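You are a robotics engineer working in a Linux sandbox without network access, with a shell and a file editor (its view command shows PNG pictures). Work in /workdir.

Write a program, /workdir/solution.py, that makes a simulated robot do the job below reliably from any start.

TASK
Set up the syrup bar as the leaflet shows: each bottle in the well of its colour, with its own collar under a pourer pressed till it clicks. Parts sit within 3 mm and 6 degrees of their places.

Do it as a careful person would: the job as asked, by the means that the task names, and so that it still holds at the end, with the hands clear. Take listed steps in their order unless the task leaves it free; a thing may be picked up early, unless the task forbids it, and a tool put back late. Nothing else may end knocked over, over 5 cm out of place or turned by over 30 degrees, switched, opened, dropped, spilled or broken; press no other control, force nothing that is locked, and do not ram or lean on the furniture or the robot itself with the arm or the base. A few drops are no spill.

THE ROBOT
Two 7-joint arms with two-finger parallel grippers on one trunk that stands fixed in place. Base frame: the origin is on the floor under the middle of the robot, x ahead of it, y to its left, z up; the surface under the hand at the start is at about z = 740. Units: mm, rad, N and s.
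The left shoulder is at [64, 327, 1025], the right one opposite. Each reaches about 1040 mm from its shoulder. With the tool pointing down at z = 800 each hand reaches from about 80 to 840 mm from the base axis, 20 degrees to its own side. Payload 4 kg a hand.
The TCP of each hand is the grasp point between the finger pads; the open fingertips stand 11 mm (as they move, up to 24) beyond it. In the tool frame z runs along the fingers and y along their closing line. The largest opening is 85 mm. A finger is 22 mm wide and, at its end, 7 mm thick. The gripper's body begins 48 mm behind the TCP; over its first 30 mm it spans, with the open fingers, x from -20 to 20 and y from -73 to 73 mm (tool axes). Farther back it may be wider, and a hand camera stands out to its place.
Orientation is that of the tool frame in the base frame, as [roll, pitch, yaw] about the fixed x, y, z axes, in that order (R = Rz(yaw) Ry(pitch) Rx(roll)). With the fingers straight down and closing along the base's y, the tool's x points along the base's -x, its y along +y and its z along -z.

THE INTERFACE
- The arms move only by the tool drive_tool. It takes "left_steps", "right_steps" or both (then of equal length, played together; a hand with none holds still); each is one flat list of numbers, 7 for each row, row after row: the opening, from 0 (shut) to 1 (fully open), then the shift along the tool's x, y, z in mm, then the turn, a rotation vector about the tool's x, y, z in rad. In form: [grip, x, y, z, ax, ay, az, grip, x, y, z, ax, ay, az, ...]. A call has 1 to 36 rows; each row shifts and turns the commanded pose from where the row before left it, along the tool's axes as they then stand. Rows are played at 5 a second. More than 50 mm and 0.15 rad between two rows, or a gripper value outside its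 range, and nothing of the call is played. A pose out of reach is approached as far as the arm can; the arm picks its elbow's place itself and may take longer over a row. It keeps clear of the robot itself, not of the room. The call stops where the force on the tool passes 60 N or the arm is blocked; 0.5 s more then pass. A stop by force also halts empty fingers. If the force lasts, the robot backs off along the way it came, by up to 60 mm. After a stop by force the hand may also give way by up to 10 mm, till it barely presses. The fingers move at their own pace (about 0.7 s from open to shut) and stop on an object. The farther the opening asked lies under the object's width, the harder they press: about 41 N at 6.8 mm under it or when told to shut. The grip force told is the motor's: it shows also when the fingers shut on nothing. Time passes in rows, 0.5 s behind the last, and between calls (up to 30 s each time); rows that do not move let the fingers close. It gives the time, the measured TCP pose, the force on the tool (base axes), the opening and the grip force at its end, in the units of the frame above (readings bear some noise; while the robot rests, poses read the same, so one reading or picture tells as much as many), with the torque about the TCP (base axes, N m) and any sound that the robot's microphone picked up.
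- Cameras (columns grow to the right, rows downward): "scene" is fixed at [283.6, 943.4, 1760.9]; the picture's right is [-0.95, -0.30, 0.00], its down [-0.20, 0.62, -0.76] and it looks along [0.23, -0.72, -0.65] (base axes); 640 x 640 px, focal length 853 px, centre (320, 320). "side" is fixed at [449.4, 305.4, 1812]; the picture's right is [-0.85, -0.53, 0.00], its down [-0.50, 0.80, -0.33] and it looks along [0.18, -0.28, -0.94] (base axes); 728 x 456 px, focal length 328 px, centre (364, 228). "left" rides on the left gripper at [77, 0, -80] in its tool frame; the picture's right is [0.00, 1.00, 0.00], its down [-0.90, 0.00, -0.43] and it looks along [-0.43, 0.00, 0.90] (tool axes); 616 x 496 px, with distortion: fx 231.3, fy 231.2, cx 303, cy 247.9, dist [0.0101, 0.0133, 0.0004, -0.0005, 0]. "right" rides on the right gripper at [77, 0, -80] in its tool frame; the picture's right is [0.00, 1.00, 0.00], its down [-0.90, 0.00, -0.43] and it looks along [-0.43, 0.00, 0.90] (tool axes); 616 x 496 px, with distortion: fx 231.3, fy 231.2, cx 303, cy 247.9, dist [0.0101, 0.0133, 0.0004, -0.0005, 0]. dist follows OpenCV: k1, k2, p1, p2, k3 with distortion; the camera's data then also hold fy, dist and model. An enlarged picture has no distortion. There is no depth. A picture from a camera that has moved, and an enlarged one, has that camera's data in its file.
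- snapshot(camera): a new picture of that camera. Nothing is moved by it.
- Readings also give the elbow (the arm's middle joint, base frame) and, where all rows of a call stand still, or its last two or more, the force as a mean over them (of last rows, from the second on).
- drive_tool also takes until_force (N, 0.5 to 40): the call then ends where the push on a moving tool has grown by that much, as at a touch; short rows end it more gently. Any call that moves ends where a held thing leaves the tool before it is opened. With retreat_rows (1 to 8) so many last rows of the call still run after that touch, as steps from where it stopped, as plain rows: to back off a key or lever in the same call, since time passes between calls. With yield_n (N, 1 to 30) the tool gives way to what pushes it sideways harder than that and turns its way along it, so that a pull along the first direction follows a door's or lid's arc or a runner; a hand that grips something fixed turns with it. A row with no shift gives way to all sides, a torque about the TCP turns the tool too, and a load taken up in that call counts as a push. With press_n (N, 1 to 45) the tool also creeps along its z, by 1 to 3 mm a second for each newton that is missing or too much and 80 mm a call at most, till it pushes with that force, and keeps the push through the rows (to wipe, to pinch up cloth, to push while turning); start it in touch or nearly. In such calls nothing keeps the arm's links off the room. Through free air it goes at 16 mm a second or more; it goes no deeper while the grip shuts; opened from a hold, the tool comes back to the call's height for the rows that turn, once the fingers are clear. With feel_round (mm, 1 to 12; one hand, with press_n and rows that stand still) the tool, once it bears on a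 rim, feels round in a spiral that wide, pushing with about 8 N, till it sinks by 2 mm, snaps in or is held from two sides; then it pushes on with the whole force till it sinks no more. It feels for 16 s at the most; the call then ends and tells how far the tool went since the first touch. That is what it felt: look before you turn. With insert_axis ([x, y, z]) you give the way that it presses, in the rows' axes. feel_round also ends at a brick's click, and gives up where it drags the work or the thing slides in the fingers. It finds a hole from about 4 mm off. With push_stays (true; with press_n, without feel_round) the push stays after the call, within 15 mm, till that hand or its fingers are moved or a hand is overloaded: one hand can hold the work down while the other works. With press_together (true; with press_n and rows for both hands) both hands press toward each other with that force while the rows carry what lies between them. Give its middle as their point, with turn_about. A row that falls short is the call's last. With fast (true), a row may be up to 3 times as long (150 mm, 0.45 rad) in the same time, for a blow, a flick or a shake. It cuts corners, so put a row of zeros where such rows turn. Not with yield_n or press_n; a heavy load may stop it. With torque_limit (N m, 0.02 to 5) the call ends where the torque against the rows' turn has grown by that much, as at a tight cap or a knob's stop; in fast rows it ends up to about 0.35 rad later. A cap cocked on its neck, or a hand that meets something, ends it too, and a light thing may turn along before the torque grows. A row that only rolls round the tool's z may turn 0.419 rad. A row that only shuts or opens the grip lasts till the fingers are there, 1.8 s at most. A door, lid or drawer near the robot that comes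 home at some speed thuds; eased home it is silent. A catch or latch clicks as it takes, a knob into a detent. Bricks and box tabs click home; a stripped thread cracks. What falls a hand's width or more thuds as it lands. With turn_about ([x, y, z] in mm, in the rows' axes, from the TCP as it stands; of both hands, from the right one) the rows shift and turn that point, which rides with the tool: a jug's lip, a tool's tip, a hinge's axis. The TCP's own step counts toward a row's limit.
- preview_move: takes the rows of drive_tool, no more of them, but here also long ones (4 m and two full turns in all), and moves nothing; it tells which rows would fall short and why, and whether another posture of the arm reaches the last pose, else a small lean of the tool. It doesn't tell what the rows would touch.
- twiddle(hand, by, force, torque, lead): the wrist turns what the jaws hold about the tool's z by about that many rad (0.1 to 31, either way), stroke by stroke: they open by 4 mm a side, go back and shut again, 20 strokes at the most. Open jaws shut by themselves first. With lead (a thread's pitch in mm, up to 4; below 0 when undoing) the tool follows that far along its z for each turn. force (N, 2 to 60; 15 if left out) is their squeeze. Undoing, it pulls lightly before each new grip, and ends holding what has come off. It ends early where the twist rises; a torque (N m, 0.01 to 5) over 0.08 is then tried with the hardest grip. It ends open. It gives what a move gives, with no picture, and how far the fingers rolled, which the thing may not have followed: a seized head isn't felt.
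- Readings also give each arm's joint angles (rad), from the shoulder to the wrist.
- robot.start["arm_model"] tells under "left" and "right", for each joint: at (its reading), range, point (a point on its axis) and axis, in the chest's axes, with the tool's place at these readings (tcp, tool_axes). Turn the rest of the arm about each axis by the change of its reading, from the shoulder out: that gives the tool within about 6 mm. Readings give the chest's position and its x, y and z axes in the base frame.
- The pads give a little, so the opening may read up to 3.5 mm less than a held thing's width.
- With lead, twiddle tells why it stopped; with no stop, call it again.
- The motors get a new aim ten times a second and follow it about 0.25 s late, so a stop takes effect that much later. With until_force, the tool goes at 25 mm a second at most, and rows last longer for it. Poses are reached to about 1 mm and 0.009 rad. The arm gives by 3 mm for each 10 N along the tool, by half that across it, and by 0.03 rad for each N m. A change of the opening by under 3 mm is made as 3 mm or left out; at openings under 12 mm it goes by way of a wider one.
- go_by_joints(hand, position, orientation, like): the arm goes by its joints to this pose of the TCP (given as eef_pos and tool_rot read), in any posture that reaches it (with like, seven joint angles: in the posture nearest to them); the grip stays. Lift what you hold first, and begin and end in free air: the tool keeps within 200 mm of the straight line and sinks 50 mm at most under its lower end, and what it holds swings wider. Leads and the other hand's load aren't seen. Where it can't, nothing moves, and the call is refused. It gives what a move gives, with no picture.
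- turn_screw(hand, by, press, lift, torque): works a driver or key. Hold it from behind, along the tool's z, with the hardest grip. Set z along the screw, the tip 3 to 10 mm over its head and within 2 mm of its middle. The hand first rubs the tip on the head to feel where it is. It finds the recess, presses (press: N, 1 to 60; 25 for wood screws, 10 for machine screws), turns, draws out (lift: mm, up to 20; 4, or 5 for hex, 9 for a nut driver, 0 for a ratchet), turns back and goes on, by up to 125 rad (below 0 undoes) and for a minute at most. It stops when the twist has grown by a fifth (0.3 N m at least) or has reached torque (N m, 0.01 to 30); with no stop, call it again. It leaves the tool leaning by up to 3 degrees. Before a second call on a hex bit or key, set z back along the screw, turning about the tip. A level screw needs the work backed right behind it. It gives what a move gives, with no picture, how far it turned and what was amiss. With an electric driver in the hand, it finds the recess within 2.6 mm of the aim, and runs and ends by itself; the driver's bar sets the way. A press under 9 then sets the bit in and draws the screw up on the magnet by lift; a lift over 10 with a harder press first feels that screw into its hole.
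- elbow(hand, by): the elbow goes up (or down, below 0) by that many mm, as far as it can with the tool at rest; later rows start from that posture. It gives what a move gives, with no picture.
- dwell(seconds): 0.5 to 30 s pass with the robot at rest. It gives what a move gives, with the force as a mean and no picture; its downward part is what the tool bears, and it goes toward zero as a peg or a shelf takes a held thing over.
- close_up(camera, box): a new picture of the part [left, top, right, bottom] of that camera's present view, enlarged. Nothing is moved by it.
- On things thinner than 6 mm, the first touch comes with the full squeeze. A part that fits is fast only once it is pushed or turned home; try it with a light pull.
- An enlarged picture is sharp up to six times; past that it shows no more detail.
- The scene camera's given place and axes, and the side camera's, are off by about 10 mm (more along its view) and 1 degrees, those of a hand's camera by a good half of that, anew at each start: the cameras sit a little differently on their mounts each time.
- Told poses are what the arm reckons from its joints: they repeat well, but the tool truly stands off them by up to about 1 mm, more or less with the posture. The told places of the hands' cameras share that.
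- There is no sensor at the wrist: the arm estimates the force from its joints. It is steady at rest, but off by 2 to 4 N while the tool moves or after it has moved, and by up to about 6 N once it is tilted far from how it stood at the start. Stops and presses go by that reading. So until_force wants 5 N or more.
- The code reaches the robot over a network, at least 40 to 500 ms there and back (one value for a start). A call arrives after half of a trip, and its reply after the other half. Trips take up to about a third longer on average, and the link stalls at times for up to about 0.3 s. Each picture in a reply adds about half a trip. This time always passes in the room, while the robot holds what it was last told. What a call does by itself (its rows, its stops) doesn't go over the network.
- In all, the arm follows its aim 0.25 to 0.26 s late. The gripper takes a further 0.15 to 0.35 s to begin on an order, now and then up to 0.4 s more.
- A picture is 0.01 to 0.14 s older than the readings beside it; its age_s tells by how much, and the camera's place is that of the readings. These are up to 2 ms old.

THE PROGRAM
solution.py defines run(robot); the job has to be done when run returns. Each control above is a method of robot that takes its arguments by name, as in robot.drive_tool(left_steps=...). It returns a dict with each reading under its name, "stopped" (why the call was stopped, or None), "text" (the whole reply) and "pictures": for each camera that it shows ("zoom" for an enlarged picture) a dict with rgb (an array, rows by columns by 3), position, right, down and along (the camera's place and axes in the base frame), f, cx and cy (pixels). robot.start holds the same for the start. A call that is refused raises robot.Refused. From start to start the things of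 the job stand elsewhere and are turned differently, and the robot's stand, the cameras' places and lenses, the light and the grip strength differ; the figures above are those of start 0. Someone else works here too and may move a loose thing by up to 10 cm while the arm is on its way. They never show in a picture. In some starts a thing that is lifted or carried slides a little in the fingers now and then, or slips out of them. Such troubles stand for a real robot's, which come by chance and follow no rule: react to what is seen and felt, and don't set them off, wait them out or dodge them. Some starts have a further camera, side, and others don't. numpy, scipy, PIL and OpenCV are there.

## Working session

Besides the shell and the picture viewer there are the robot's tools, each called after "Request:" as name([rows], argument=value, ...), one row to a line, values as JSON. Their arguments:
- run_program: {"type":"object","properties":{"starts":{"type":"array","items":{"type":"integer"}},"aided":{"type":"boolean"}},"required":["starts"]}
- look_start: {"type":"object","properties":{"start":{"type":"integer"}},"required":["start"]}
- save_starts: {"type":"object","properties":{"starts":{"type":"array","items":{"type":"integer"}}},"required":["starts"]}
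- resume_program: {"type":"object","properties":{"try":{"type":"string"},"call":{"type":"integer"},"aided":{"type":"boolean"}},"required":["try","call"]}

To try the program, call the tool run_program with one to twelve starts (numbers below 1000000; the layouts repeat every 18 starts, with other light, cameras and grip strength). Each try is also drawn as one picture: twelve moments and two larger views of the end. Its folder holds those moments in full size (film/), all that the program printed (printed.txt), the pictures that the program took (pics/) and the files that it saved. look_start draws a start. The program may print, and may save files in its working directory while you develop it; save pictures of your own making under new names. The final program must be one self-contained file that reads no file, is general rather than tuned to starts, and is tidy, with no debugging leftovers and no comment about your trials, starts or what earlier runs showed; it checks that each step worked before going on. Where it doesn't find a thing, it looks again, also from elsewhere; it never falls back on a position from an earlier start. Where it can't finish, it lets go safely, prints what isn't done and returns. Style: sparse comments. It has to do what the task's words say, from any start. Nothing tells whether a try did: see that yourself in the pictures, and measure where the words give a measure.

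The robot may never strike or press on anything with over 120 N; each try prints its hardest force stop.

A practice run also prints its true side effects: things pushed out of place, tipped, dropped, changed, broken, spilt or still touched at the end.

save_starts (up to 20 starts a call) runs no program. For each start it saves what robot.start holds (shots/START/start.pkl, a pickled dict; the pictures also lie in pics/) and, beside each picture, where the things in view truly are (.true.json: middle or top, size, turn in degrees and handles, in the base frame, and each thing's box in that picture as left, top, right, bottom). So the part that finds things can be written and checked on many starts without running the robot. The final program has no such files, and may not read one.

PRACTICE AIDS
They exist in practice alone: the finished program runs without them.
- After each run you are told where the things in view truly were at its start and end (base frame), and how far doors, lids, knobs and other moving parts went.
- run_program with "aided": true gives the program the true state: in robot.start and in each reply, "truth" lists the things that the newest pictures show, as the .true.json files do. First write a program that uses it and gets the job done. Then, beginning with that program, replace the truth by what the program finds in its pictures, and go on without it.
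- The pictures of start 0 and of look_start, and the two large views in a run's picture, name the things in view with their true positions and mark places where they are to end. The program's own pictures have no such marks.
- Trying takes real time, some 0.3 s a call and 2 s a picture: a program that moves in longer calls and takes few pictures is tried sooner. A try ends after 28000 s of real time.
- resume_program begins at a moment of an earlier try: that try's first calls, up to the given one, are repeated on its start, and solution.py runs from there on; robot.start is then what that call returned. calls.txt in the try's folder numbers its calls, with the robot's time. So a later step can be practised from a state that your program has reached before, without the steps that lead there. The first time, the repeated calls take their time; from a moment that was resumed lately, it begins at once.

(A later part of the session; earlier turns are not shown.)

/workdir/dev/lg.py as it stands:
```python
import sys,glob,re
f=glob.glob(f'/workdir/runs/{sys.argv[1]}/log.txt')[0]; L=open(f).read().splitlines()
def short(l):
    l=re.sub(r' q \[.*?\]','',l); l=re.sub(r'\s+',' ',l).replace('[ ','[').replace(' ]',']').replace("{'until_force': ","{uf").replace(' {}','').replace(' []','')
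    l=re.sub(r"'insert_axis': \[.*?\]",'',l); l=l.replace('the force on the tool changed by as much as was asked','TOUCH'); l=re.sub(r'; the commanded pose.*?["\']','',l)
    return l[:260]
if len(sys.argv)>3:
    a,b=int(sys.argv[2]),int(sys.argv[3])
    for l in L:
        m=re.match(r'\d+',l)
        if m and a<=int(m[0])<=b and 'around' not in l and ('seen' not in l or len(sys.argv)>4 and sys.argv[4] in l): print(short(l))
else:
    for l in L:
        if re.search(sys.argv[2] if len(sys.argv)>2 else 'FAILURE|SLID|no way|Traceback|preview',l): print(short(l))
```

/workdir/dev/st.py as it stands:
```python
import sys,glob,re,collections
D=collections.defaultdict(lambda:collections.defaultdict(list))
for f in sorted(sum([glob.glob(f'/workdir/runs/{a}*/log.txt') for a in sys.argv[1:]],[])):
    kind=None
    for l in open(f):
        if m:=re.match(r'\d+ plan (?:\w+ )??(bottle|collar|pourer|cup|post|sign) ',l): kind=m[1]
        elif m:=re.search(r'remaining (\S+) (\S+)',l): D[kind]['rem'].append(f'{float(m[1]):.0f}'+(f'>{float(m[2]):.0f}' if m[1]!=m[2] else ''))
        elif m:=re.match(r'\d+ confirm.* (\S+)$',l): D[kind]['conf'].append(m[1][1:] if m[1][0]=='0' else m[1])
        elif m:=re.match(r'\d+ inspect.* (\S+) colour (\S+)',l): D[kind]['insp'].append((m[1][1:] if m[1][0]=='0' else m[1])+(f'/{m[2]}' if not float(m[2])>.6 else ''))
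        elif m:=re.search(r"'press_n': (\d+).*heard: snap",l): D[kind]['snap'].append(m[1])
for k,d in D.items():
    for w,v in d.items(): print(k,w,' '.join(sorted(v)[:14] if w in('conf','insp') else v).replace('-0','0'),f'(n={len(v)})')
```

Request:
run_program(starts=[22,30,31,33,34,53])

```text
start 22: the program ran to its end; ended at 1066 s after 706 calls; force stops 0; side effects: none; picture: runs/021_start22/film.png
truly, at the start (base frame, mm): red syrup bottle middle [801.0, 293.0, 814.0], turned -99.0 degrees; red collar middle [404.0, 91.0, 746.0], turned -132.0 degrees; yellow syrup bottle middle [671.0, 321.0, 814.0], turned 4.0 degrees; yellow collar middle [439.0, -162.0, 746.0], turned -100.0 degrees; green syrup bottle middle [505.0, 129.0, 814.0], turned 10.0 degrees; green collar middle [430.0, -5.0, 746.0], turned 66.0 degrees; purple syrup bottle middle [784.0, 116.0, 814.0], turned 46.0 degrees; purple collar middle [566.0, -97.0, 746.0], turned -40.0 degrees; blue syrup bottle middle [588.0, 246.0, 814.0], turned -54.0 degrees; blue collar middle [567.0, 33.0, 746.0], turned 140.0 degrees; white straw cup middle [812.0, -179.0, 800.0], turned -117.0 degrees; sign post middle [615.0, -449.0, 844.0], turned -106.0 degrees; sign post middle [679.0, -468.0, 844.0], turned -106.0 degrees; pink sign middle [724.0, -338.0, 765.0], turned -176.0 degrees; black pourer middle [494.0, 53.0, 756.0], turned 6.0 degrees; black pourer middle [577.0, 161.0, 756.0], turned -95.0 degrees
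truly, at the end (base frame, mm): red syrup bottle middle [680.0, 129.0, 820.0], turned -99.0 degrees; red collar middle [680.0, 130.0, 874.0], turned -121.0 degrees; yellow syrup bottle middle [680.0, 57.0, 820.0], turned -16.0 degrees; yellow collar middle [680.0, 57.0, 874.0], turned -73.0 degrees; green syrup bottle middle [680.0, -14.0, 820.0], turned 1.0 degrees; green collar middle [680.0, -14.0, 874.0], turned 20.0 degrees; purple syrup bottle middle [680.0, -86.0, 820.0], turned 33.0 degrees; purple collar middle [680.0, -86.0, 874.0], turned -76.0 degrees; blue syrup bottle middle [680.0, -159.0, 820.0], turned -76.0 degrees; blue collar middle [680.0, -159.0, 874.0], turned 130.0 degrees; white straw cup middle [681.0, -231.0, 806.0], turned -93.0 degrees; sign post middle [736.0, -194.0, 850.0], turned -82.0 degrees; sign post middle [736.0, 93.0, 850.0], turned -95.0 degrees; pink sign middle [736.0, -51.0, 961.0], turned 90.0 degrees; black pourer middle [680.0, -159.0, 906.0], turned -168.0 degrees; black pourer middle [680.0, -14.0, 906.0], turned 111.0 degrees
note: the green bottle slipped out
note: the blue collar is not where it was
note: the pourer slipped out
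The syrup bar is set up.
calls 706 clock 1065.7 real 934 surveys 4

start 30: the program ran to its end; ended at 934 s after 594 calls; force stops 0; side effects: none; picture: runs/021_start30/film.png
truly, at the start (base frame, mm): red syrup bottle middle [633.0, 311.0, 814.0], turned -151.0 degrees; red collar middle [541.0, 269.0, 746.0], turned 131.0 degrees; yellow syrup bottle middle [593.0, 161.0, 814.0], turned 169.0 degrees; yellow collar middle [549.0, -364.0, 746.0], turned 115.0 degrees; green syrup bottle middle [749.0, 416.0, 814.0], turned -30.0 degrees; green collar middle [528.0, 106.0, 746.0], turned -97.0 degrees; purple syrup bottle middle [812.0, 17.0, 814.0], turned -11.0 degrees; purple collar middle [800.0, 125.0, 746.0], turned -122.0 degrees; blue syrup bottle middle [748.0, 260.0, 814.0], turned 131.0 degrees; blue collar middle [360.0, 19.0, 746.0], turned 86.0 degrees; white straw cup middle [531.0, -176.0, 800.0], turned 103.0 degrees; sign post middle [631.0, -398.0, 844.0], turned -85.0 degrees; sign post middle [697.0, -393.0, 844.0], turned -85.0 degrees; pink sign middle [815.0, -193.0, 765.0], turned 78.0 degrees; black pourer middle [471.0, 18.0, 756.0], turned -139.0 degrees; black pourer middle [598.0, 58.0, 756.0], turned 67.0 degrees
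truly, at the end (base frame, mm): red syrup bottle middle [681.0, 130.0, 820.0], turned -150.0 degrees; red collar middle [680.0, 130.0, 874.0], turned 131.0 degrees; yellow syrup bottle middle [680.0, 58.0, 820.0], turned 170.0 degrees; yellow collar middle [680.0, 58.0, 874.0], turned 81.0 degrees; green syrup bottle middle [680.0, -14.0, 820.0], turned -54.0 degrees; green collar middle [680.0, -14.0, 874.0], turned -99.0 degrees; purple syrup bottle middle [680.0, -86.0, 820.0], turned -24.0 degrees; purple collar middle [680.0, -86.0, 874.0], turned -134.0 degrees; blue syrup bottle middle [681.0, -158.0, 820.0], turned 132.0 degrees; blue collar middle [681.0, -157.0, 874.0], turned 63.0 degrees; white straw cup middle [680.0, -230.0, 806.0], turned 91.0 degrees; sign post middle [736.0, 93.0, 850.0], turned -85.0 degrees; sign post middle [736.0, -194.0, 850.0], turned -74.0 degrees; pink sign middle [736.0, -51.0, 961.0], turned 90.0 degrees; black pourer middle [681.0, -158.0, 906.0], turned 94.0 degrees; black pourer middle [680.0, -86.0, 906.0], turned -140.0 degrees
note: the pourer is not where it was
The syrup bar is set up.
calls 594 clock 934.4 real 815 surveys 2

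start 31: the program ran to its end; ended at 820 s after 505 calls; force stops 0; side effects: none; picture: runs/021_start31/film.png
truly, at the start (base frame, mm): red syrup bottle middle [702.0, 270.0, 814.0], turned 32.0 degrees; red collar middle [466.0, -117.0, 746.0], turned -79.0 degrees; yellow syrup bottle middle [628.0, 384.0, 814.0], turned -122.0 degrees; yellow collar middle [556.0, 92.0, 746.0], turned -87.0 degrees; green syrup bottle middle [835.0, 383.0, 814.0], turned 40.0 degrees; green collar middle [830.0, 231.0, 746.0], turned -22.0 degrees; purple syrup bottle middle [815.0, 140.0, 814.0], turned 7.0 degrees; purple collar middle [615.0, 220.0, 746.0], turned 84.0 degrees; blue syrup bottle middle [477.0, -25.0, 814.0], turned 101.0 degrees; blue collar middle [593.0, -14.0, 746.0], turned 99.0 degrees; white straw cup middle [467.0, -191.0, 800.0], turned 1.0 degrees; sign post middle [626.0, -451.0, 844.0], turned -113.0 degrees; sign post middle [687.0, -477.0, 844.0], turned -113.0 degrees; pink sign middle [798.0, -310.0, 765.0], turned 73.0 degrees; black pourer middle [525.0, 155.0, 756.0], turned 138.0 degrees; black pourer middle [456.0, 179.0, 756.0], turned -21.0 degrees
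truly, at the end (base frame, mm): red syrup bottle middle [681.0, 130.0, 820.0], turned 32.0 degrees; red collar middle [681.0, 129.0, 874.0], turned -68.0 degrees; yellow syrup bottle middle [680.0, 58.0, 820.0], turned -144.0 degrees; yellow collar middle [680.0, 58.0, 874.0], turned -34.0 degrees; green syrup bottle middle [680.0, -15.0, 820.0], turned 17.0 degrees; green collar middle [680.0, -15.0, 874.0], turned -32.0 degrees; purple syrup bottle middle [680.0, -86.0, 820.0], turned -21.0 degrees; purple collar middle [680.0, -87.0, 874.0], turned 121.0 degrees; blue syrup bottle middle [680.0, -158.0, 820.0], turned 89.0 degrees; blue collar middle [680.0, -158.0, 874.0], turned 64.0 degrees; white straw cup middle [681.0, -229.0, 806.0], turned -70.0 degrees; sign post middle [736.0, -194.0, 850.0], turned -89.0 degrees; sign post middle [736.0, 94.0, 850.0], turned -85.0 degrees; pink sign middle [735.0, -51.0, 961.0], turned 90.0 degrees; black pourer middle [680.0, 58.0, 906.0], turned 172.0 degrees; black pourer middle [680.0, -158.0, 906.0], turned -168.0 degrees
The syrup bar is set up.
calls 505 clock 820.2 real 728 surveys 1

start 33: the program ran to its end; ended at 925 s after 572 calls; force stops 0; side effects: none; picture: runs/021_start33/film.png
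truly, at the start (base frame, mm): red syrup bottle middle [584.0, 285.0, 814.0], turned 16.0 degrees; red collar middle [821.0, 73.0, 746.0], turned -145.0 degrees; yellow syrup bottle middle [780.0, -21.0, 814.0], turned 6.0 degrees; yellow collar middle [554.0, -177.0, 746.0], turned 55.0 degrees; green syrup bottle middle [810.0, 295.0, 814.0], turned 41.0 degrees; green collar middle [426.0, 40.0, 746.0], turned 176.0 degrees; purple syrup bottle middle [665.0, 213.0, 814.0], turned 150.0 degrees; purple collar middle [447.0, -143.0, 746.0], turned 142.0 degrees; blue syrup bottle middle [500.0, 333.0, 814.0], turned -54.0 degrees; blue collar middle [398.0, -70.0, 746.0], turned 164.0 degrees; white straw cup middle [832.0, -239.0, 800.0], turned -117.0 degrees; sign post middle [614.0, -484.0, 844.0], turned -63.0 degrees; sign post middle [673.0, -454.0, 844.0], turned -63.0 degrees; pink sign middle [521.0, -366.0, 765.0], turned 4.0 degrees; black pourer middle [546.0, 116.0, 756.0], turned 153.0 degrees; black pourer middle [504.0, -4.0, 756.0], turned 179.0 degrees
truly, at the end (base frame, mm): red syrup bottle middle [680.0, 129.0, 820.0], turned 21.0 degrees; red collar middle [680.0, 130.0, 874.0], turned -143.0 degrees; yellow syrup bottle middle [680.0, 58.0, 820.0], turned -16.0 degrees; yellow collar middle [680.0, 57.0, 874.0], turned 68.0 degrees; green syrup bottle middle [680.0, -14.0, 820.0], turned 17.0 degrees; green collar middle [681.0, -15.0, 874.0], turned 111.0 degrees; purple syrup bottle middle [681.0, -85.0, 820.0], turned 126.0 degrees; purple collar middle [681.0, -86.0, 874.0], turned 106.0 degrees; blue syrup bottle middle [681.0, -158.0, 820.0], turned -30.0 degrees; blue collar middle [681.0, -158.0, 874.0], turned 116.0 degrees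; white straw cup middle [681.0, -230.0, 806.0], turned -93.0 degrees; sign post middle [736.0, 94.0, 850.0], turned -63.0 degrees; sign post middle [736.0, -195.0, 850.0], turned -39.0 degrees; pink sign middle [735.0, -50.0, 961.0], turned -90.0 degrees; black pourer middle [680.0, 58.0, 906.0], turned -97.0 degrees; black pourer middle [680.0, -14.0, 906.0], turned -96.0 degrees
note: the yellow bottle slipped out
The syrup bar is set up.
calls 572 clock 924.7 real 802 surveys 2

start 34: the program ran to its end; ended at 1798 s after 1011 calls; force stops 0; side effects: none; picture: runs/021_start34/film.png
truly, at the start (base frame, mm): red syrup bottle middle [471.0, 224.0, 814.0], turned -57.0 degrees; red collar middle [735.0, 253.0, 746.0], turned 98.0 degrees; yellow syrup bottle middle [579.0, 303.0, 814.0], turned -75.0 degrees; yellow collar middle [829.0, -78.0, 746.0], turned -75.0 degrees; green syrup bottle middle [818.0, 254.0, 814.0], turned 97.0 degrees; green collar middle [649.0, 249.0, 746.0], turned -1.0 degrees; purple syrup bottle middle [794.0, 358.0, 814.0], turned 34.0 degrees; purple collar middle [485.0, 77.0, 746.0], turned 13.0 degrees; blue syrup bottle middle [680.0, 395.0, 814.0], turned -136.0 degrees; blue collar middle [539.0, -265.0, 746.0], turned -98.0 degrees; white straw cup middle [404.0, -110.0, 800.0], turned 123.0 degrees; sign post middle [691.0, -477.0, 844.0], turned -72.0 degrees; sign post middle [753.0, -457.0, 844.0], turned -72.0 degrees; pink sign middle [612.0, -345.0, 765.0], turned -7.0 degrees; black pourer middle [524.0, 147.0, 756.0], turned 6.0 degrees; black pourer middle [480.0, 3.0, 756.0], turned -132.0 degrees
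truly, at the end (base frame, mm): red syrup bottle middle [680.0, 129.0, 820.0], turned -69.0 degrees; red collar middle [681.0, 129.0, 874.0], turned 97.0 degrees; yellow syrup bottle middle [680.0, 59.0, 820.0], turned -87.0 degrees; yellow collar middle [680.0, 59.0, 874.0], turned -72.0 degrees; green syrup bottle middle [680.0, -15.0, 820.0], turned 85.0 degrees; green collar middle [681.0, -14.0, 874.0], turned -2.0 degrees; purple syrup bottle middle [680.0, -86.0, 820.0], turned -2.0 degrees; purple collar middle [680.0, -86.0, 874.0], turned -26.0 degrees; blue syrup bottle middle [681.0, -158.0, 820.0], turned -136.0 degrees; blue collar middle [681.0, -158.0, 874.0], turned -110.0 degrees; white straw cup middle [680.0, -230.0, 806.0], turned 144.0 degrees; sign post middle [736.0, -194.0, 850.0], turned -48.0 degrees; sign post middle [736.0, 94.0, 850.0], turned -39.0 degrees; pink sign middle [737.0, -50.0, 961.0], turned -90.0 degrees; black pourer middle [680.0, 129.0, 906.0], turned 78.0 degrees; black pourer middle [680.0, 59.0, 906.0], turned 108.0 degrees
note: the pourer is not where it was
note: the pourer slipped out
note: the pourer slipped out
note: the pourer is out of reach
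note: the pourer is out of reach
note: the post does not go in
The syrup bar is set up.
calls 1011 clock 1798.2 real 1415 surveys 7

start 53: the program ran to its end; ended at 1175 s after 659 calls; force stops 0; side effects: none; picture: runs/021_start53/film.png
truly, at the start (base frame, mm): red syrup bottle middle [638.0, 376.0, 814.0], turned -169.0 degrees; red collar middle [372.0, -88.0, 746.0], turned 126.0 degrees; yellow syrup bottle middle [826.0, 111.0, 814.0], turned 82.0 degrees; yellow collar middle [451.0, 11.0, 746.0], turned -104.0 degrees; green syrup bottle middle [659.0, 500.0, 814.0], turned 45.0 degrees; green collar middle [943.0, 255.0, 746.0], turned -93.0 degrees; purple syrup bottle middle [782.0, 234.0, 814.0], turned 32.0 degrees; purple collar middle [531.0, -52.0, 746.0], turned -97.0 degrees; blue syrup bottle middle [439.0, 355.0, 814.0], turned 122.0 degrees; blue collar middle [541.0, 287.0, 746.0], turned -155.0 degrees; white straw cup middle [455.0, -115.0, 800.0], turned 57.0 degrees; sign post middle [689.0, -394.0, 844.0], turned -59.0 degrees; sign post middle [746.0, -360.0, 844.0], turned -59.0 degrees; pink sign middle [814.0, -118.0, 765.0], turned 100.0 degrees; black pourer middle [601.0, -71.0, 756.0], turned 68.0 degrees; black pourer middle [458.0, 72.0, 756.0], turned -12.0 degrees
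truly, at the end (base frame, mm): red syrup bottle middle [680.0, 180.0, 820.0], turned -179.0 degrees; red collar middle [680.0, 179.0, 874.0], turned 164.0 degrees; yellow syrup bottle middle [680.0, 107.0, 820.0], turned 105.0 degrees; yellow collar middle [680.0, 107.0, 874.0], turned -92.0 degrees; green syrup bottle middle [680.0, 36.0, 820.0], turned 9.0 degrees; green collar middle [680.0, 36.0, 874.0], turned -81.0 degrees; purple syrup bottle middle [680.0, -36.0, 820.0], turned 20.0 degrees; purple collar middle [680.0, -36.0, 874.0], turned -75.0 degrees; blue syrup bottle middle [680.0, -108.0, 820.0], turned 158.0 degrees; blue collar middle [680.0, -108.0, 874.0], turned -178.0 degrees; white straw cup middle [681.0, -180.0, 806.0], turned 81.0 degrees; sign post middle [736.0, 144.0, 850.0], turned -59.0 degrees; sign post middle [735.0, -144.0, 850.0], turned -46.0 degrees; pink sign middle [737.0, -1.0, 961.0], turned 90.0 degrees; black pourer middle [680.0, -36.0, 906.0], turned 117.0 degrees; black pourer middle [680.0, -108.0, 906.0], turned -164.0 degrees
note: the fingers met something over the pourer
note: the sign is not where it was
The syrup bar is set up.
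calls 659 clock 1174.4 real 953 surveys 3
```

```bash
cd /workdir/dev; python3 lg.py 021_start34 "FAILURE|plan p|roll |inspect p|no way|preview|SLID|remaining.* [1-9]|left the tool" | cut -c1-200 | awk '$1>250'
```

```text
252 plan pourer left 1.74 direct pick [482.1 5.4 767.6] [46. 25. 0.] 49.5 place [676.3 68.8 903.3] [108. -65. -0.] 43.5
260 inspect pourer [-0.5 0.3 0.] 1.5 0.79 colour 1 at [495.5 20.3 756.2]
270 remaining 10.0 -0.1
285 plan pourer left 1.76 direct pick [516.2 145.8 766.9] [6. -12. -0.] 49.5 place [680.9 140.6 899.2] [-96. 78. -0.] 43.5
291 inspect pourer [-0.4 0.4 0.] 0.5 0.69 colour 1 at [499.8 144.4 756.2]
301 remaining 9.4 -1.1
316 plan pourer left 2.36 direct pick [547.5 -23.1 766.2] [77. -45. -0.] 40.5 place [669.9 -158.1 907.7] [0. 45. -0.] 43.5
322 inspect pourer [0. -0.2 0.] 0.8 0.89 colour 1 at [542.2 -47.3 756.2]
350 plan pourer right 2.31 direct pick [567. -179.7 772.3] [-63. -25. 12.] 49.5 place [666.5 -76.4 903.3] [-36. 65. -0.] 43.5
356 inspect pourer [-0.4 0.3 0.] 0.5 0.85 colour 1 at [560.5 -159.9 756.2]
381 plan pourer left 5.06 relay pick [596.5 -56.6 766.5] [-6. 18. -0.] 66.0 place [504. -12.7 764.3] [90. -42. -0.] 60.0
389 inspect pourer [-0.4 0.1 0.] 2.1 0.6 colour 1 at [601.9 -33. 756.2]
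389 FAILURE the pourer is not where it was
437 plan pourer left 5.17 relay pick [596.3 -56.4 766.5] [-7. 18. -0.] 66.0 place [504. -12.7 764.3] [90. -42. -0.] 60.0
445 inspect pourer [-0.6 -0.1 0.] 0.9 0.59 colour 1 at [602.1 -33.1 756.2]
451 left 33 at [556.7 -37.9 940.1] [33.9 -7.7 -0.1] err [52.7 -25.3 160.9] F [-1.7, -1.5, -0.1] gap 25.5 ['heard: thud', 'stopped in row 15 (left hand): the held thing left the tool]
451 FAILURE the pourer slipped out
496 plan pourer left 2.99 direct pick [412.1 266.4 772.3] [-67. 25. -12.] 49.5 place [663.7 -17.5 903.3] [-168. -65. -0.] 43.5
504 inspect pourer [-0.5 0.3 5.2] 22.8 0.93 colour 1 at [416.3 246.8 761.4]
504 plan pourer left 3.36 direct pick [410.4 271.2 768.4] [107. -48. 11.] 49.5 place [663.7 -17.5 903.3] [12. 65. -0.] 43.5
511 inspect pourer [0.1 -0.5 0.] 0.0 0.85 colour 1 at [416.4 246.3 761.4]
517 left 36 at [429.7 248.9 984.8] [99.7 -39.8 10.3] err [-233.7 266.5 55.1] F [0.2, -0.2, 1.2] gap 20.5 ['heard: thud', 'stopped in row 9 (left hand): the held thing left the tool]
517 FAILURE the pourer slipped out
565 plan pourer right 0.67 direct pick [346.5 369. 767.] [60. 20. -0.] 49.5 place [677. -16.2 910.] [36. 20. -0.] 43.5
565 no way True
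568 no way True
570 plan pourer right 0.67 direct pick [346.5 369. 767.] [60. 20. -0.] 49.5 place [676.6 -15.6 910.] [24. 20. -0.] 43.5
570 no way True
572 no way True
574 plan pourer right 0.68 direct pick [347.2 368.7 767.] [72. 20. -0.] 49.5 place [677. -16.2 910.] [36. 20. -0.] 43.5
574 no way True
576 no way True
578 plan pourer right 0.68 direct pick [347.2 368.7 767.] [72. 20. -0.] 49.5 place [676.6 -15.6 910.] [24. 20. -0.] 43.5
578 no way True
580 no way True
582 plan pourer right 0.75 direct pick [346.5 369. 767.] [60. 20. -0.] 49.5 place [676.3 -14.9 910.] [12. 20. -0.] 43.5
582 no way True
584 no way True
586 plan pourer right 0.77 direct pick [347.2 368.7 767.] [72. 20. -0.] 49.5 place [676.3 -14.9 910.] [12. 20. -0.] 43.5
586 no way True
588 no way True
590 FAILURE the pourer is out of reach
638 plan pourer right 0.97 direct pick [346.2 368.3 767.] [60. 20. -0.] 49.5 place [677. -16.2 910.] [36. 20. -0.] 43.5
640 no way True
642 no way True
644 plan pourer right 0.97 direct pick [346.2 368.3 767.] [60. 20. -0.] 49.5 place [676.6 -15.6 910.] [24. 20. -0.] 43.5
644 no way True
646 no way True
648 plan pourer right 0.98 direct pick [346.9 368. 767.] [72. 20. -0.] 49.5 place [677. -16.2 910.] [36. 20. -0.] 43.5
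648 no way True
650 no way True
652 plan pourer right 0.98 direct pick [346.9 368. 767.] [72. 20. -0.] 49.5 place [676.6 -15.6 910.] [24. 20. -0.] 43.5
652 no way True
654 no way True
656 plan pourer right 1.05 direct pick [346.2 368.3 767.] [60. 20. -0.] 49.5 place [676.3 -14.9 910.] [12. 20. -0.] 43.5
656 no way True
658 no way True
660 plan pourer right 1.07 direct pick [346.9 368. 767.] [72. 20. -0.] 49.5 place [676.3 -14.9 910.] [12. 20. -0.] 43.5
660 no way True
662 no way True
664 FAILURE the pourer is out of reach
712 plan pourer left 4.11 direct pick [346.2 379.1 771.6] [-46. 12. -12.] 49.5 place [664.4 -17.4 899.2] [-168. -78. -0.] 43.5
718 inspect pourer [-0.4 1.1 5.2] 22.8 0.91 colour 1 at [354.7 366.5 761.4]
718 plan pourer left 4.18 direct pick [339.2 386.2 768.4] [131. -48. 11.] 49.5 place [663.7 -17.5 903.3] [12. 65. -0.] 43.5
724 inspect pourer [0.5 -0.6 0.] 0.3 0.87 colour 1 at [355.2 365.9 761.4]
764 in hand [-0.3 -0. 0.4] 0.2 0.68 loose [-1.7 -0. -0.1] 1.2 0.8 SLID
771 plan post right 0.15 direct pick [689.4 -476.8 930.7] [-12. 10. -0.] 32.0 place [734.5 -194.4 936.7] [12. 10. -0.] 26.0
777 inspect post [-0.4 0.5 0.] 0.0 0.88 colour 1 at [690.4 -476.6 740.2]
791 plan post right 0.52 direct pick [748.9 -456.1 931.5] [-12. 28. -0.] 32.0 place [731.3 91.9 937.5] [24. 28. -0.] 26.0
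797 inspect post [-0.3 0.7 0.] 0.0 0.92 colour 1 at [753.5 -456.5 740.2]
804 in hand [0.2 -0. -0.1] 0.1 0.69 loose [2. -0. -1.9] 0.8 0.8 SLID
809 remaining 21.0 20.9
815 remaining 21.1 21.1
821 remaining 20.8 20.7
827 remaining 20.9 20.8
833 remaining 20.7 20.9
839 remaining 20.7 20.7
845 remaining 20.5 20.4
851 remaining 20.5 20.5
857 remaining 20.7 20.7
860 in hand [1. 0.2 0.8] 0.1 0.64 loose [1. 0.2 4.9] 0.8 0.74 SLID
865 remaining 16.7 16.7
871 remaining 16.6 16.5
876 in hand [0.6 -0.3 0.5] 0.1 0.74 loose [-2.3 -0.3 6.2] 0.5 0.85 SLID
881 remaining 39.6 39.6
888 remaining 39.4 39.4
895 remaining 39.2 39.2
902 remaining 38.9 38.9
913 FAILURE the post does not go in
958 plan post right 0.82 direct pick [748.2 -455.8 931.5] [-12. 28. -0.] 32.0 place [731.3 91.9 937.5] [24. 28. -0.] 26.0
966 inspect post [-0.3 0.1 0.] 0.0 0.91 colour 1 at [752.7 -456.7 740.2]
999 remaining 3.8 3.8
```

```bash
cd /workdir/dev; for s in 22 30 33 53; do echo == $s; python3 lg.py 021_start$s "FAILURE|roll |no way|preview|SLID|left the tool|plan.*relay" | cut -c1-200; done; python3 st.py 021
```

```text
== 22
57 right 4 at [502.4 126.7 931.1] [48.1 10.2 -0.1] err [-0.3 -0.1 0.8] F [-0.2, 0.4, -0.5] gap 0.0 ['stopped in row 4 (right hand): the held thing left the tool]
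57 FAILURE the green bottle slipped out
213 FAILURE the blue collar is not where it was
472 left 38 at [574.3 165.6 921.5] [-94.9 -24.9 12.1] err [-91.5 189.6 -6.3] F [-2.5, 0.4, -0.6] gap 0.0 ['stopped in row 4 (left hand): the held thing left the tool]
472 FAILURE the pourer slipped out
552 plan pourer left 3.66 relay pick [808. -30.8 770.7] [57. 0. -24.] 25.5 place [475. -36.5 771.8] [-0. 0. -12.] 19.5
662 plan sign right 4.64 relay pick [724.6 -338.1 788.2] [4. 0. -0.] 26.0 place [400. -40. 788.2] [0. 0. -0.] 20.0
== 30
351 plan pourer left 3.31 relay pick [573.5 -18.2 772.1] [-19. 15. 12.] 49.5 place [445.2 -63.3 772.1] [0. 15. 12.] 43.5
403 plan pourer left 5.09 relay pick [578.9 37.4 774.4] [-114. -30. 28.] 40.5 place [437.2 -64.2 776.4] [-180. -30. -12.] 43.5
428 FAILURE the pourer is not where it was
== 33
57 right 4 at [775.6 -23.1 932.] [23.9 20. 0.1] err [-0.5 -0. 0.2] F [0.2, 0.4, -1.3] gap 0.0 ['stopped in row 4 (right hand): the held thing left the tool]
57 FAILURE the yellow bottle slipped out
118 in hand [1.4 -0.2 0.6] 0.2 0.66 loose [0.8 -0.2 4.3] 0.3 0.9 SLID
528 plan sign right 4.7 relay pick [521.7 -366.8 788.9] [4. 0. -0.] 26.0 place [420. -60. 788.9] [0. 0. -0.] 20.0
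== 53
379 roll right -25.10493140619428 [594.4 -94.3 795.7] [-112.3 -45. -0.] [-0.9 0.4 0.]
392 plan pourer right 4.05 relay pick [584.7 -63.4 764.2] [157. -42. -0.] 66.0 place [464. 7.3 764.2] [90. -42. -0.] 60.0
402 FAILURE the fingers met something over the pourer
450 plan pourer right 4.64 relay pick [592.4 -66.7 766.9] [159. -6. -0.] 57.0 place [464. 5.5 765.5] [90. -30. -0.] 60.0
561 plan sign right 5.76 relay pick [817.6 -161.1 790.6] [-80. -15. 18.] 26.0 place [435.4 96. 790.6] [-30. -15. 18.] 20.0
574 in hand [0. 0. -0.] 0.0 0.0 loose [-3.5 0. 1.2] 7.6 0.11 SLID
583 FAILURE the sign is not where it was
bottle insp .83 .83 .83 .84 .84 .85 .85 .85 .85 .85 .85 .86 .86 .87 (n=32)
bottle rem 1 0 0 0 0 0 0 0 0 0 0 0 0 0 0 -1 0 0 0 0 0 0 0 0 0 0 0 0 0 0 (n=30)
bottle conf .84 .84 .85 .86 .86 .87 .87 .87 .87 .87 .87 .87 .88 .88 (n=30)
collar insp .0 .89 .89 .9 .9 .9 .9 .9 .9 .91 .91 .91 .91 .91 (n=31)
collar rem -1 -1 0 0 24>-2 -1 -1 -1 0 -1 -1 0 25>-2 0 0 -1 0 0 -1 -1 0 0 -1 0 -1 0 -1 -1 -1 0 (n=30)
collar conf .9 .9 .92 .93 .93 .94 .94 .94 .94 .94 .94 .95 .95 .95 (n=30)
pourer insp .59 .6 .69 .7 .73 .75 .76 .77 .78 .79 .79 .79 .8 .81 (n=42)
pourer rem -1 0 0 0 0 10>0 0 10>0 10>0 9>-1 0 10>0 10>0 10>-1 0 9>0 -1 0 10>-1 -1 10>0 9>-1 -1 0 -1 10>-1 10>0 0 0 0 (n=30)
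pourer conf .8 .83 .83 .83 .85 .87 .88 .9 .92 .93 .93 .93 .93 .93 (n=30)
pourer snap 32 22 32 32 32 22 32 32 32 32 40 22 32 22 22 32 22 22 22 22 32 32 40 32 32 32 22 22 22 22 (n=30)
cup insp .82 .89 .9 .91 .92 .92 (n=6)
cup rem 0 0 0 0 0 0 (n=6)
cup conf .9 .94 .95 .96 .97 .98 (n=6)
post insp .86 .87 .88 .89 .89 .9 .91 .91 .92 .92 .93 .93 .93 (n=13)
post rem 0 0 0 0 0 29>0 0 0 0 21>21 21 21>21 21>21 21>21 21 20>20 20 21 17 17>16 40 39 39 39 0 0 0 (n=27)
post conf .87 .92 .92 .92 .93 .94 .95 .95 .95 .97 .98 .98 (n=12)
sign insp .8 .82 .83 .83 .83 .86 .87 .88 .89 (n=9)
sign rem 0 0 0 0 4 0 (n=6)
sign conf .85 .85 .85 .85 .86 .86 (n=6)
```

```bash
cd /workdir; ls; wc -l src/*.py; cat src/a_base.py
```

```text
dev
pics
runs
shots
show.py
solution.py
src
src_014
src_017
start0
v
   75 src/a_base.py
  241 src/b_see.py
  287 src/c_parts.py
  264 src/d_plan.py
  262 src/e_job.py
  538 src/f_run.py
 1667 total
"""Sets up the syrup bar: bottles, collars, pourers, straw cup, posts and sign, in this order."""
from itertools import chain, product

import cv2
import numpy as np
from scipy.ndimage import gaussian_filter1d, map_coordinates
from scipy.optimize import linear_sum_assignment
from scipy.spatial.transform import Rotation

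UP = np.array([0.0, 0.0, 1.0])
TABLE = 740.0
BENCH = (300.0, 1000.0, -640.0, 560.0)
FLAVOURS = ("red", "yellow", "green", "purple", "blue")

# The rack in its own frame: origin on the table amid the wells, x toward the post holes.
RACK_TOP, WELL_FLOOR, BLOCK_TOP = 35.0, 6.0, 30.0
RACK_FRONT, RACK_BACK, RACK_END = -61.8, 71.8, 221.8
WELLS = np.array([[0.0, (2.5 - i) * 72] for i in range(6)])
HOLES = np.array([[56.0, 144.0], [56.0, -144.0]])


def unit(v):
    return v / np.maximum(np.linalg.norm(v, axis=-1, keepdims=True), 1e-9)


def dot(a, b):
    return (a * b).sum(-1)


def turn(axis, degrees):
    return Rotation.from_rotvec(np.multiply.outer(np.radians(degrees), np.eye(3)["xyz".index(axis)])).as_matrix()


def pose(rot=np.eye(3), pos=(0, 0, 0)):
    rot, pos = np.asarray(rot, float), np.asarray(pos, float)
    out = np.zeros(np.broadcast_shapes(rot.shape[:-2], pos.shape[:-1]) + (4, 4))
    out[..., :3, :3], out[..., :3, 3], out[..., 3, 3] = rot, pos, 1
    return out


def shifted(frame, by):
    out = frame.copy()
    out[..., :3, 3] += by
    return out


def apply(frame, points):
    return np.asarray(points, float) @ np.swapaxes(frame[..., :3, :3], -1, -2) + (
        frame[..., None, :3, 3] if frame.ndim > 2 else frame[:3, 3])


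def angle_between(a, b):
    return np.degrees(np.arccos(np.clip((dot(a[..., :3, :3], b[..., :3, :3]).sum(-1) - 1) / 2, -1, 1)))


def angle_about(a, b, axis):
    return np.degrees(np.arctan2(dot(np.cross(a, b), axis), dot(a, b)))


def ring(radius, z, count=32):
    t = np.arange(count) * 2 * np.pi / count
    return np.c_[radius * np.cos(t), radius * np.sin(t), np.full(count, float(z))]


def lathe(*profile):
    return np.vstack([ring(radius, z) for radius, z in profile])


def box(xs, ys, zs):
    return np.array([[x, y, z] for x in xs for y in ys for z in zs], float)


def tip_reach(gap):
    """How far the fingertips stand beyond the TCP at this opening."""
    return 24 - 51.4 * (1 - np.sqrt(1 - ((gap / 2 - 4.5) / 57.15) ** 2))
```

```bash
cd /workdir; cat src/d_plan.py
```

```text
UPPER_ARM, FOREARM, WRIST = 420.0, 314.0, 310.0
FULL_REACH = 727.0
ELBOW_UP = [0, 0.2, 0, 1.7, 0, 0.9, 0]
WIDE = 85.0


def attitude(azimuth, tilt, roll=0.0):
    """Tool axes with the camera toward the azimuth and the fingers tilted from straight down toward the camera."""
    return turn("z", azimuth) @ turn("x", roll) @ turn("y", np.negative(tilt)) @ np.diag([1.0, -1, -1])


def attitude_angles(frame):
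    x, y, z = frame[:3, :3].T
    azimuth = np.arctan2(y[0], -y[1])
    ahead = np.array([np.cos(azimuth), np.sin(azimuth), 0])
    return np.degrees([azimuth, np.arctan2(z @ ahead, x @ ahead), np.arcsin(-y[2])])


def posture(shoulder, tools):
    """With the elbow up: shoulder-to-wrist distance, wrist and elbow points, and the three wrist angles."""
    z = tools[..., :3, 2]
    wrist = tools[..., :3, 3] - WRIST * z
    span = np.linalg.norm(wrist - shoulder, axis=-1, keepdims=True)
    out = (wrist - shoulder) / span
    up = unit(UP - out * out[..., 2:])
    foot = (UPPER_ARM ** 2 - FOREARM ** 2 + span ** 2) / (2 * span)
    elbow = shoulder + foot * out + np.sqrt(np.maximum(UPPER_ARM ** 2 - foot ** 2, 0)) * up
    fore = unit(wrist - elbow)
    hinge = unit(np.cross(fore, z))
    return (span[..., 0], wrist, elbow, angle_about(np.cross(up, out), hinge, fore), angle_about(fore, z, hinge),
            angle_about(hinge, -tools[..., :3, 1], z))


def strain(shoulder, tools):
    """How awkward these tool poses are for the arm; infinite where they are out of its range."""
    span, _, _, twist, bend, roll = posture(shoulder, tools)
    cost = (ramp(span, 690, FULL_REACH) + ramp(span, 400, 300) + 1.5 * ramp(bend, 35, 10) + ramp(bend, 98, 113)
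            + ramp(abs(twist), 90, 140) + ramp(abs(roll), 120, 160) + abs(roll) / 400)
    out = (span > FULL_REACH) | (span < 300) | (bend < 10) | (bend > 113) | (abs(twist) > 140) | (abs(roll) > 160)
    return np.where(out, np.inf, cost)


def hand_spheres(gap):
    """Centres and radii, in the tool frame, of spheres that fill out the hand."""
    half, tip = gap / 2, tip_reach(gap)
    finger = ([(x, half + 3.6, tip - back, 3.6) for x in (-7.4, 0, 7.4) for back in (3.6, 11, 20, 30)]
              + [(x, half + 9.5, tip - back, 4) for x in (-4, 4) for back in (10, 18, 26)]
              + [(0, half + 12, tip - 35, 10), (0, half + 20, tip - 48, 12), (0, 56, -74, 14), (0, 38, -88, 15),
                 (0, (half + 78) / 2, (tip - 122) / 2, 12), (0, 18, -69, 21), (56, 24, -151, 26)]
              + [(x, y, z, 7) for x in (-13, 13) for y, z in ((half + 9, tip - 43), ((half + 22) / 2, tip / 2 - 52))])
    body = ([(0, 0, -98, 38), (78, 0, -102, 24), (52, 0, -114, 14), (56, 0, -151, 26), (-44, 0, -94, 18),
             (-44, 0, -112, 18)] + [(0, 0, z, 48) for z in range(-140, -330, -35)])
    return np.vstack([finger, np.multiply(finger, [1, -1, 1, 1]), body])


class Solid:
    """A box, or a cylinder about z if a radius is given."""

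    def __init__(self, frame, xs=(0, 0), ys=(0, 0), zs=(0, 0), radius=None):
        spans = np.array([xs, ys, zs] if radius is None else [(-radius, radius)] * 2 + [zs], float)
        self.frame, self.radius = frame @ pose(pos=spans.mean(1)), radius
        self.half = abs(spans[:, 1] - spans[:, 0]) / 2
        self.corners = apply(frame, box(*spans))

    def distance(self, points):
        local = (points - self.frame[:3, 3]) @ self.frame[:3, :3]
        over = abs(local) - self.half
        if self.radius is not None:
            over = np.stack([np.hypot(local[:, 0], local[:, 1]) - self.radius, over[:, 2]], -1)
        return np.linalg.norm(np.maximum(over, 0), axis=-1) + np.minimum(over.max(-1), 0)


def solids_of(part, frame=None):
    frame = part.frame if frame is None else frame
    if part.kind == "sign":
        return [Solid(frame, *zip(points.min(0), points.max(0))) for _, points in part.pieces]
    return [Solid(frame, zs=(low, high), radius=radius) for radius, low, high in part.solids]


def clearance(centres, radii, solids, most=30.0):
    """For each set of spheres, how near it comes to any solid."""
    flat_centres = centres.reshape(-1, 3)
    flat_radii = np.broadcast_to(radii, centres.shape[:-1]).ravel()
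    near = np.full(len(flat_radii), most)
    low, high = (flat_centres.T - flat_radii - most).copy(), (flat_centres.T + flat_radii + most).copy()
    for solid in solids:
        a, b = solid.corners.min(0), solid.corners.max(0)
        beside = (low[0] < b[0]) & (high[0] > a[0]) & (low[1] < b[1]) & (high[1] > a[1])
        close = np.flatnonzero(beside & (low[2] < b[2]))
        near[close] = np.minimum(near[close], solid.distance(flat_centres[close]) - flat_radii[close])
    return near.reshape(centres.shape[:-1]).min(-1)


def arm_spheres(shoulder, tools, gap):
    hand = hand_spheres(gap)
    _, wrist, elbow, *_ = posture(shoulder, tools)
    fore = wrist[:, None] + (elbow - wrist)[:, None] * np.array([0.2, 0.45, 0.7])[:, None]
    return np.concatenate([apply(tools, hand[:, :3]), fore], 1), np.r_[hand[:, 3], 55, 60, 65]


class Grasp:
    """The tool's pose in a part's frame: the part's point `at` lies `deep` behind the fingertips."""

    def __init__(self, width, tilt, at, deep, aside=0.0, cost=0.0, final=True, along=0.0, roll=0.0):
        rot = attitude(0, tilt, roll)
        self.width, self.cost, self.final = width, cost, final
        self.point = np.array([along, 0, at], float)
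        self.frame = pose(rot, self.point - rot @ [-aside * np.sign(tilt), 0, tip_reach(width) - deep])


def from_top(width, at, floor, tilts, aside=0.0, along=0.0, roll=0.0):
    """Grasps along a standing part whose lowest finger corner stays at the floor height."""
    grasps = []
    for tilt in tilts:
        sin, cos = abs(np.sin(np.radians(tilt))), np.cos(np.radians(tilt))
        shift = aside * min(1, abs(tilt) / 25)
        cost = abs(tilt - 5) / 60 + abs(along) / 60 + abs(roll) / 8
        deep = (at - floor - (11 - shift) * sin) / cos
        grasps.append(Grasp(width, tilt, at, deep, shift, cost, not roll, along, roll))
    return grasps


def from_side(width, at, depth, tilts, cost=0.0, final=True, floor=-np.inf):
    """Grasps across a lying part that reach this deep past its axis, and along it not below the floor."""
    grasps = []
    for tilt in tilts:
        sin, cos = np.sin(np.radians(tilt)), np.cos(np.radians(tilt))
        deep = (depth - 11 * abs(cos)) / sin
        for side in (1, -1):
            grasps.append(Grasp(width, tilt * side, max(at, floor + deep * cos + 11 * sin), deep,
                                cost=cost + abs(tilt - 50) / 120, final=final and tilt <= 90))
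    return grasps


def grasps_for(part, frame, fine):
    standing = frame[2, 2] > 0.7
    leans = [*range(-30, 51, 5)] if fine else [-30, -20, -10, 0, 10, 20, 28, 35, 42, 50]
    sides = [*range(35, 141, 5)] if fine else [35, 45, 55, 65, 78, 90, 105, 120, 135]
    steep = [tilt for tilt in sides if 60 < tilt < 125]
    if part.kind == "bottle":
        return from_top(24, 138, 124, leans) if standing else from_side(50, 60, 20, sides, final=False)
    if part.kind == "collar":
        return from_top(36, 6, 1.3, leans, aside=5) if standing else from_side(36, 7, 15, sides, floor=1)
    if part.kind == "cup":
        return from_top(50, 79, 66, leans) if standing else from_side(50, 55, 20, sides)
    if part.kind == "post":
        return from_top(14, 182, 165, leans + [-42]) if standing else from_side(14, 170, 5.5, sides) + [
            Grasp(14, tilt * side, 176, 1.5, -8, cost=0.5) for tilt in (50, 65) for side in (1, -1)]
    if part.kind == "sign":
        return [grasp for along in (0, 40, -40, 80, -80) for roll in ((0, 6, -6, 12, -12, 18, -18) if fine else (0,))
                for grasp in from_top(8, 41, 25, leans + [57], along=along, roll=roll)]
    if standing:
        return from_top(31.5, 10, 1.5, leans, aside=3)
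    end_to_end = [Grasp(48, 0, 24, deep, cost=0.6, final=False, roll=roll) for deep in (13, 10) for roll in (90, -90)]
    return (from_side(31.5, 9, 14, sides, floor=0.5) + from_side(31.5, 9, 9, steep, 0.6, floor=0.5) + end_to_end
            + from_side(7.5, 35, 12, sides, 0.8, False) + from_side(7.5, 35, 7, steep, 1.0, False)
            + fine * (from_side(31.5, 9, 5, steep, 1.5, False) + from_side(7.5, 38, 4, steep, 1.5, False)))


def twins(part, frame, fine):
    """The frames that the part may be said to have, by its symmetry."""
    frames = frame @ pose(turn("z", np.arange(0, 360, 180 if part.kind == "sign" else 4 if fine else 12)))
    if part.kind == "collar" and frame[2, 2] < 0.7:
        frames = np.concatenate([frames, frames @ pose(turn("x", 180), (0, 0, 12))])
    return frames


def rate(shoulder, tools, gaps, solids, table, rise, own=()):
    """Cost and finger opening for coming straight down from rise above each of these tool poses, around own."""
    cost = strain(shoulder, tools) + strain(shoulder, shifted(tools, UP * rise)).clip(0, None) * 0.3
    cost[tools[:, 2, 2] > -0.15] = np.inf
    best, opening = np.full(len(tools), np.inf), np.zeros(len(tools))
    ok = np.flatnonzero(np.isfinite(cost))
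    for k, gap in enumerate(gaps):
        if len(ok):
            centres, radii = arm_spheres(shoulder, tools[ok], gap)
            over_table = centres[..., 2] - radii - table
            room = np.minimum(clearance(centres, radii, solids), np.where(radii > 5, over_table - 4, 99).min(-1))
            room = np.minimum(room, clearance(centres + UP * 14, radii, solids))
            rolled = abs(tools[ok, 2, 1]) > 0.05
            for up in (5, 10, 16, 24) if rolled.any() else ():
                room[rolled] *= clearance(centres[rolled] + UP * up, radii, own) > 1
            extra = np.where((room < 1.5) | (over_table.min(-1) < 0.8), np.inf, 2 * ramp(room, 14, 1.5) ** 2 + 0.5 * k)
            opening[ok] = np.where(extra < best[ok], gap, opening[ok])
            best[ok] = np.minimum(best[ok], extra)
            ok = ok[extra > 0.5 * (k + 1)]
    return cost + best, opening


def eased(length, speed):
    """Shares of a way of this length at which rows end: short steps at both ends, speed at most between."""
    marks = [0.0]
    while marks[-1] < length or len(marks) < 2:
        marks.append(marks[-1] + min(speed, 14 + 0.7 * marks[-1], 12 + 0.45 * (length - marks[-1])))
    return np.array(marks[1:]) / marks[-1]


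def line(start, end, speed=45.0):
    swing = Rotation.from_matrix(start[:3, :3].T @ end[:3, :3]).as_rotvec()
    way = end[:3, 3] - start[:3, 3]
    share = eased(max(np.linalg.norm(way), 350 * np.linalg.norm(swing)), speed)[:, None]
    return pose(start[:3, :3] @ Rotation.from_rotvec(share * swing).as_matrix(), start[:3, 3] + share * way)


def arches(start, end, body, table, speed, keep_tilt):
    """Ways up, across and down from start to end for these spheres, the lowest and plainest first."""
    first, last = attitude_angles(start), attitude_angles(end)
    last[0] = first[0] + (last[0] - first[0] + 180) % 360 - 180
    other = last - [360 * np.sign(last[0] - first[0] + 1e-9), 0, 0]
    hang = [(frame[2, 3] - apply(frame, body[:, :3])[:, 2] + body[:, 3]).max() for frame in (start, end)]
    near_by = np.linalg.norm((end - start)[:2, 3]) + 3 * angle_between(start, end) < 60
    for height, goal, dip in product((0,) * int(near_by) + (175, 215, 255, 300, 350), (last, other),
                                     (0,) if keep_tilt else (0, 0.5, 1)):
        a, b = (shifted(frame, UP * max(0, table + height + h - frame[2, 3])) for frame, h in zip((start, end), hang))
        sweep = np.linalg.norm(goal - first) + dip * (abs(first[1]) + abs(goal[1]))
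        share = eased(max(np.linalg.norm((b - a)[:3, 3]), 6.2 * sweep), speed)[:, None]
        angles = first + share * (goal - first)
        angles[:, 1:] *= 1 - dip * np.sin(np.pi * share)
        across = pose(attitude(*angles.T), a[:3, 3] + share * (b - a)[:3, 3])
        yield np.concatenate([line(start, a, 40)] * int(a[2, 3] > start[2, 3]) + [across]
                             + [line(b, end, 40)] * int(b[2, 3] > end[2, 3]))


def within_reach(shoulder, tools, limit):
    """The poses, drawn toward the shoulder where the wrist would be farther from it than the limit."""
    out = posture(shoulder, tools)[1] - shoulder
    spare = np.linalg.norm(out[:, :2], axis=1) - np.sqrt(np.maximum(limit ** 2 - out[:, 2] ** 2, 0))
    return shifted(tools, -unit(out * (1, 1, 0)) * np.maximum(spare, 0)[:, None])


def route(shoulder, start, end, gap, solids, table, load=np.zeros((0, 3)), keep_tilt=False):
    """Tool poses from start to end over everything on the table, or None. load: carried points, tool frame."""
    limit = max(712, *posture(shoulder, np.array([start, end]))[0])
    body = np.vstack([hand_spheres(gap), np.c_[load, np.zeros(len(load))]])

    def slack(tools):
        tools = np.concatenate([start[None], tools])
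        span, _, _, twist, bend, roll = posture(shoulder, tools)
        if (span[1:].min() < 280 or bend[1:].min() < min(10, bend[0]) or bend[1:].max() > max(114, bend[0])
                or abs(np.diff([roll, twist])).max() > 60 or abs(roll[1:]).max() > 168):
            return -np.inf
        dense = np.concatenate([tools[1:], (tools[1:] + tools[:-1]) / 2])
        centres, radii = arm_spheres(shoulder, dense, gap)
        centres, radii = np.concatenate([centres, apply(dense, load)], 1), np.r_[radii, np.zeros(len(load))]
        off = np.min([np.linalg.norm((dense - frame)[:, :2, 3], axis=1) + 2 * angle_between(dense, frame)
                      for frame in (start, end)], 0)
        room = np.minimum(clearance(centres, radii, solids), (centres[..., 2] - radii).min(-1) - table + 2)
        return (room - np.minimum(22, 0.4 * off)).min() if room.min() > 0 else -np.inf

    for aside in np.vstack([(0, 0, 0), ring(110, 0, 8)]):
        lead = within_reach(shoulder, line(start, shifted(start, aside), 25), limit)
        if aside.any() and slack(lead) < -10:
            continue
        best, most = None, -10
        for arch in arches(lead[-1], end, body, table, 38 if len(load) else 45, keep_tilt):
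            tools = np.concatenate([lead] * int(aside.any()) + [within_reach(shoulder, arch, limit)])
            spare = slack(tools)
            if spare >= 0:
                return tools
            if spare > most:
                best, most = tools, spare
        if best is not None:
            return best
    return None
```

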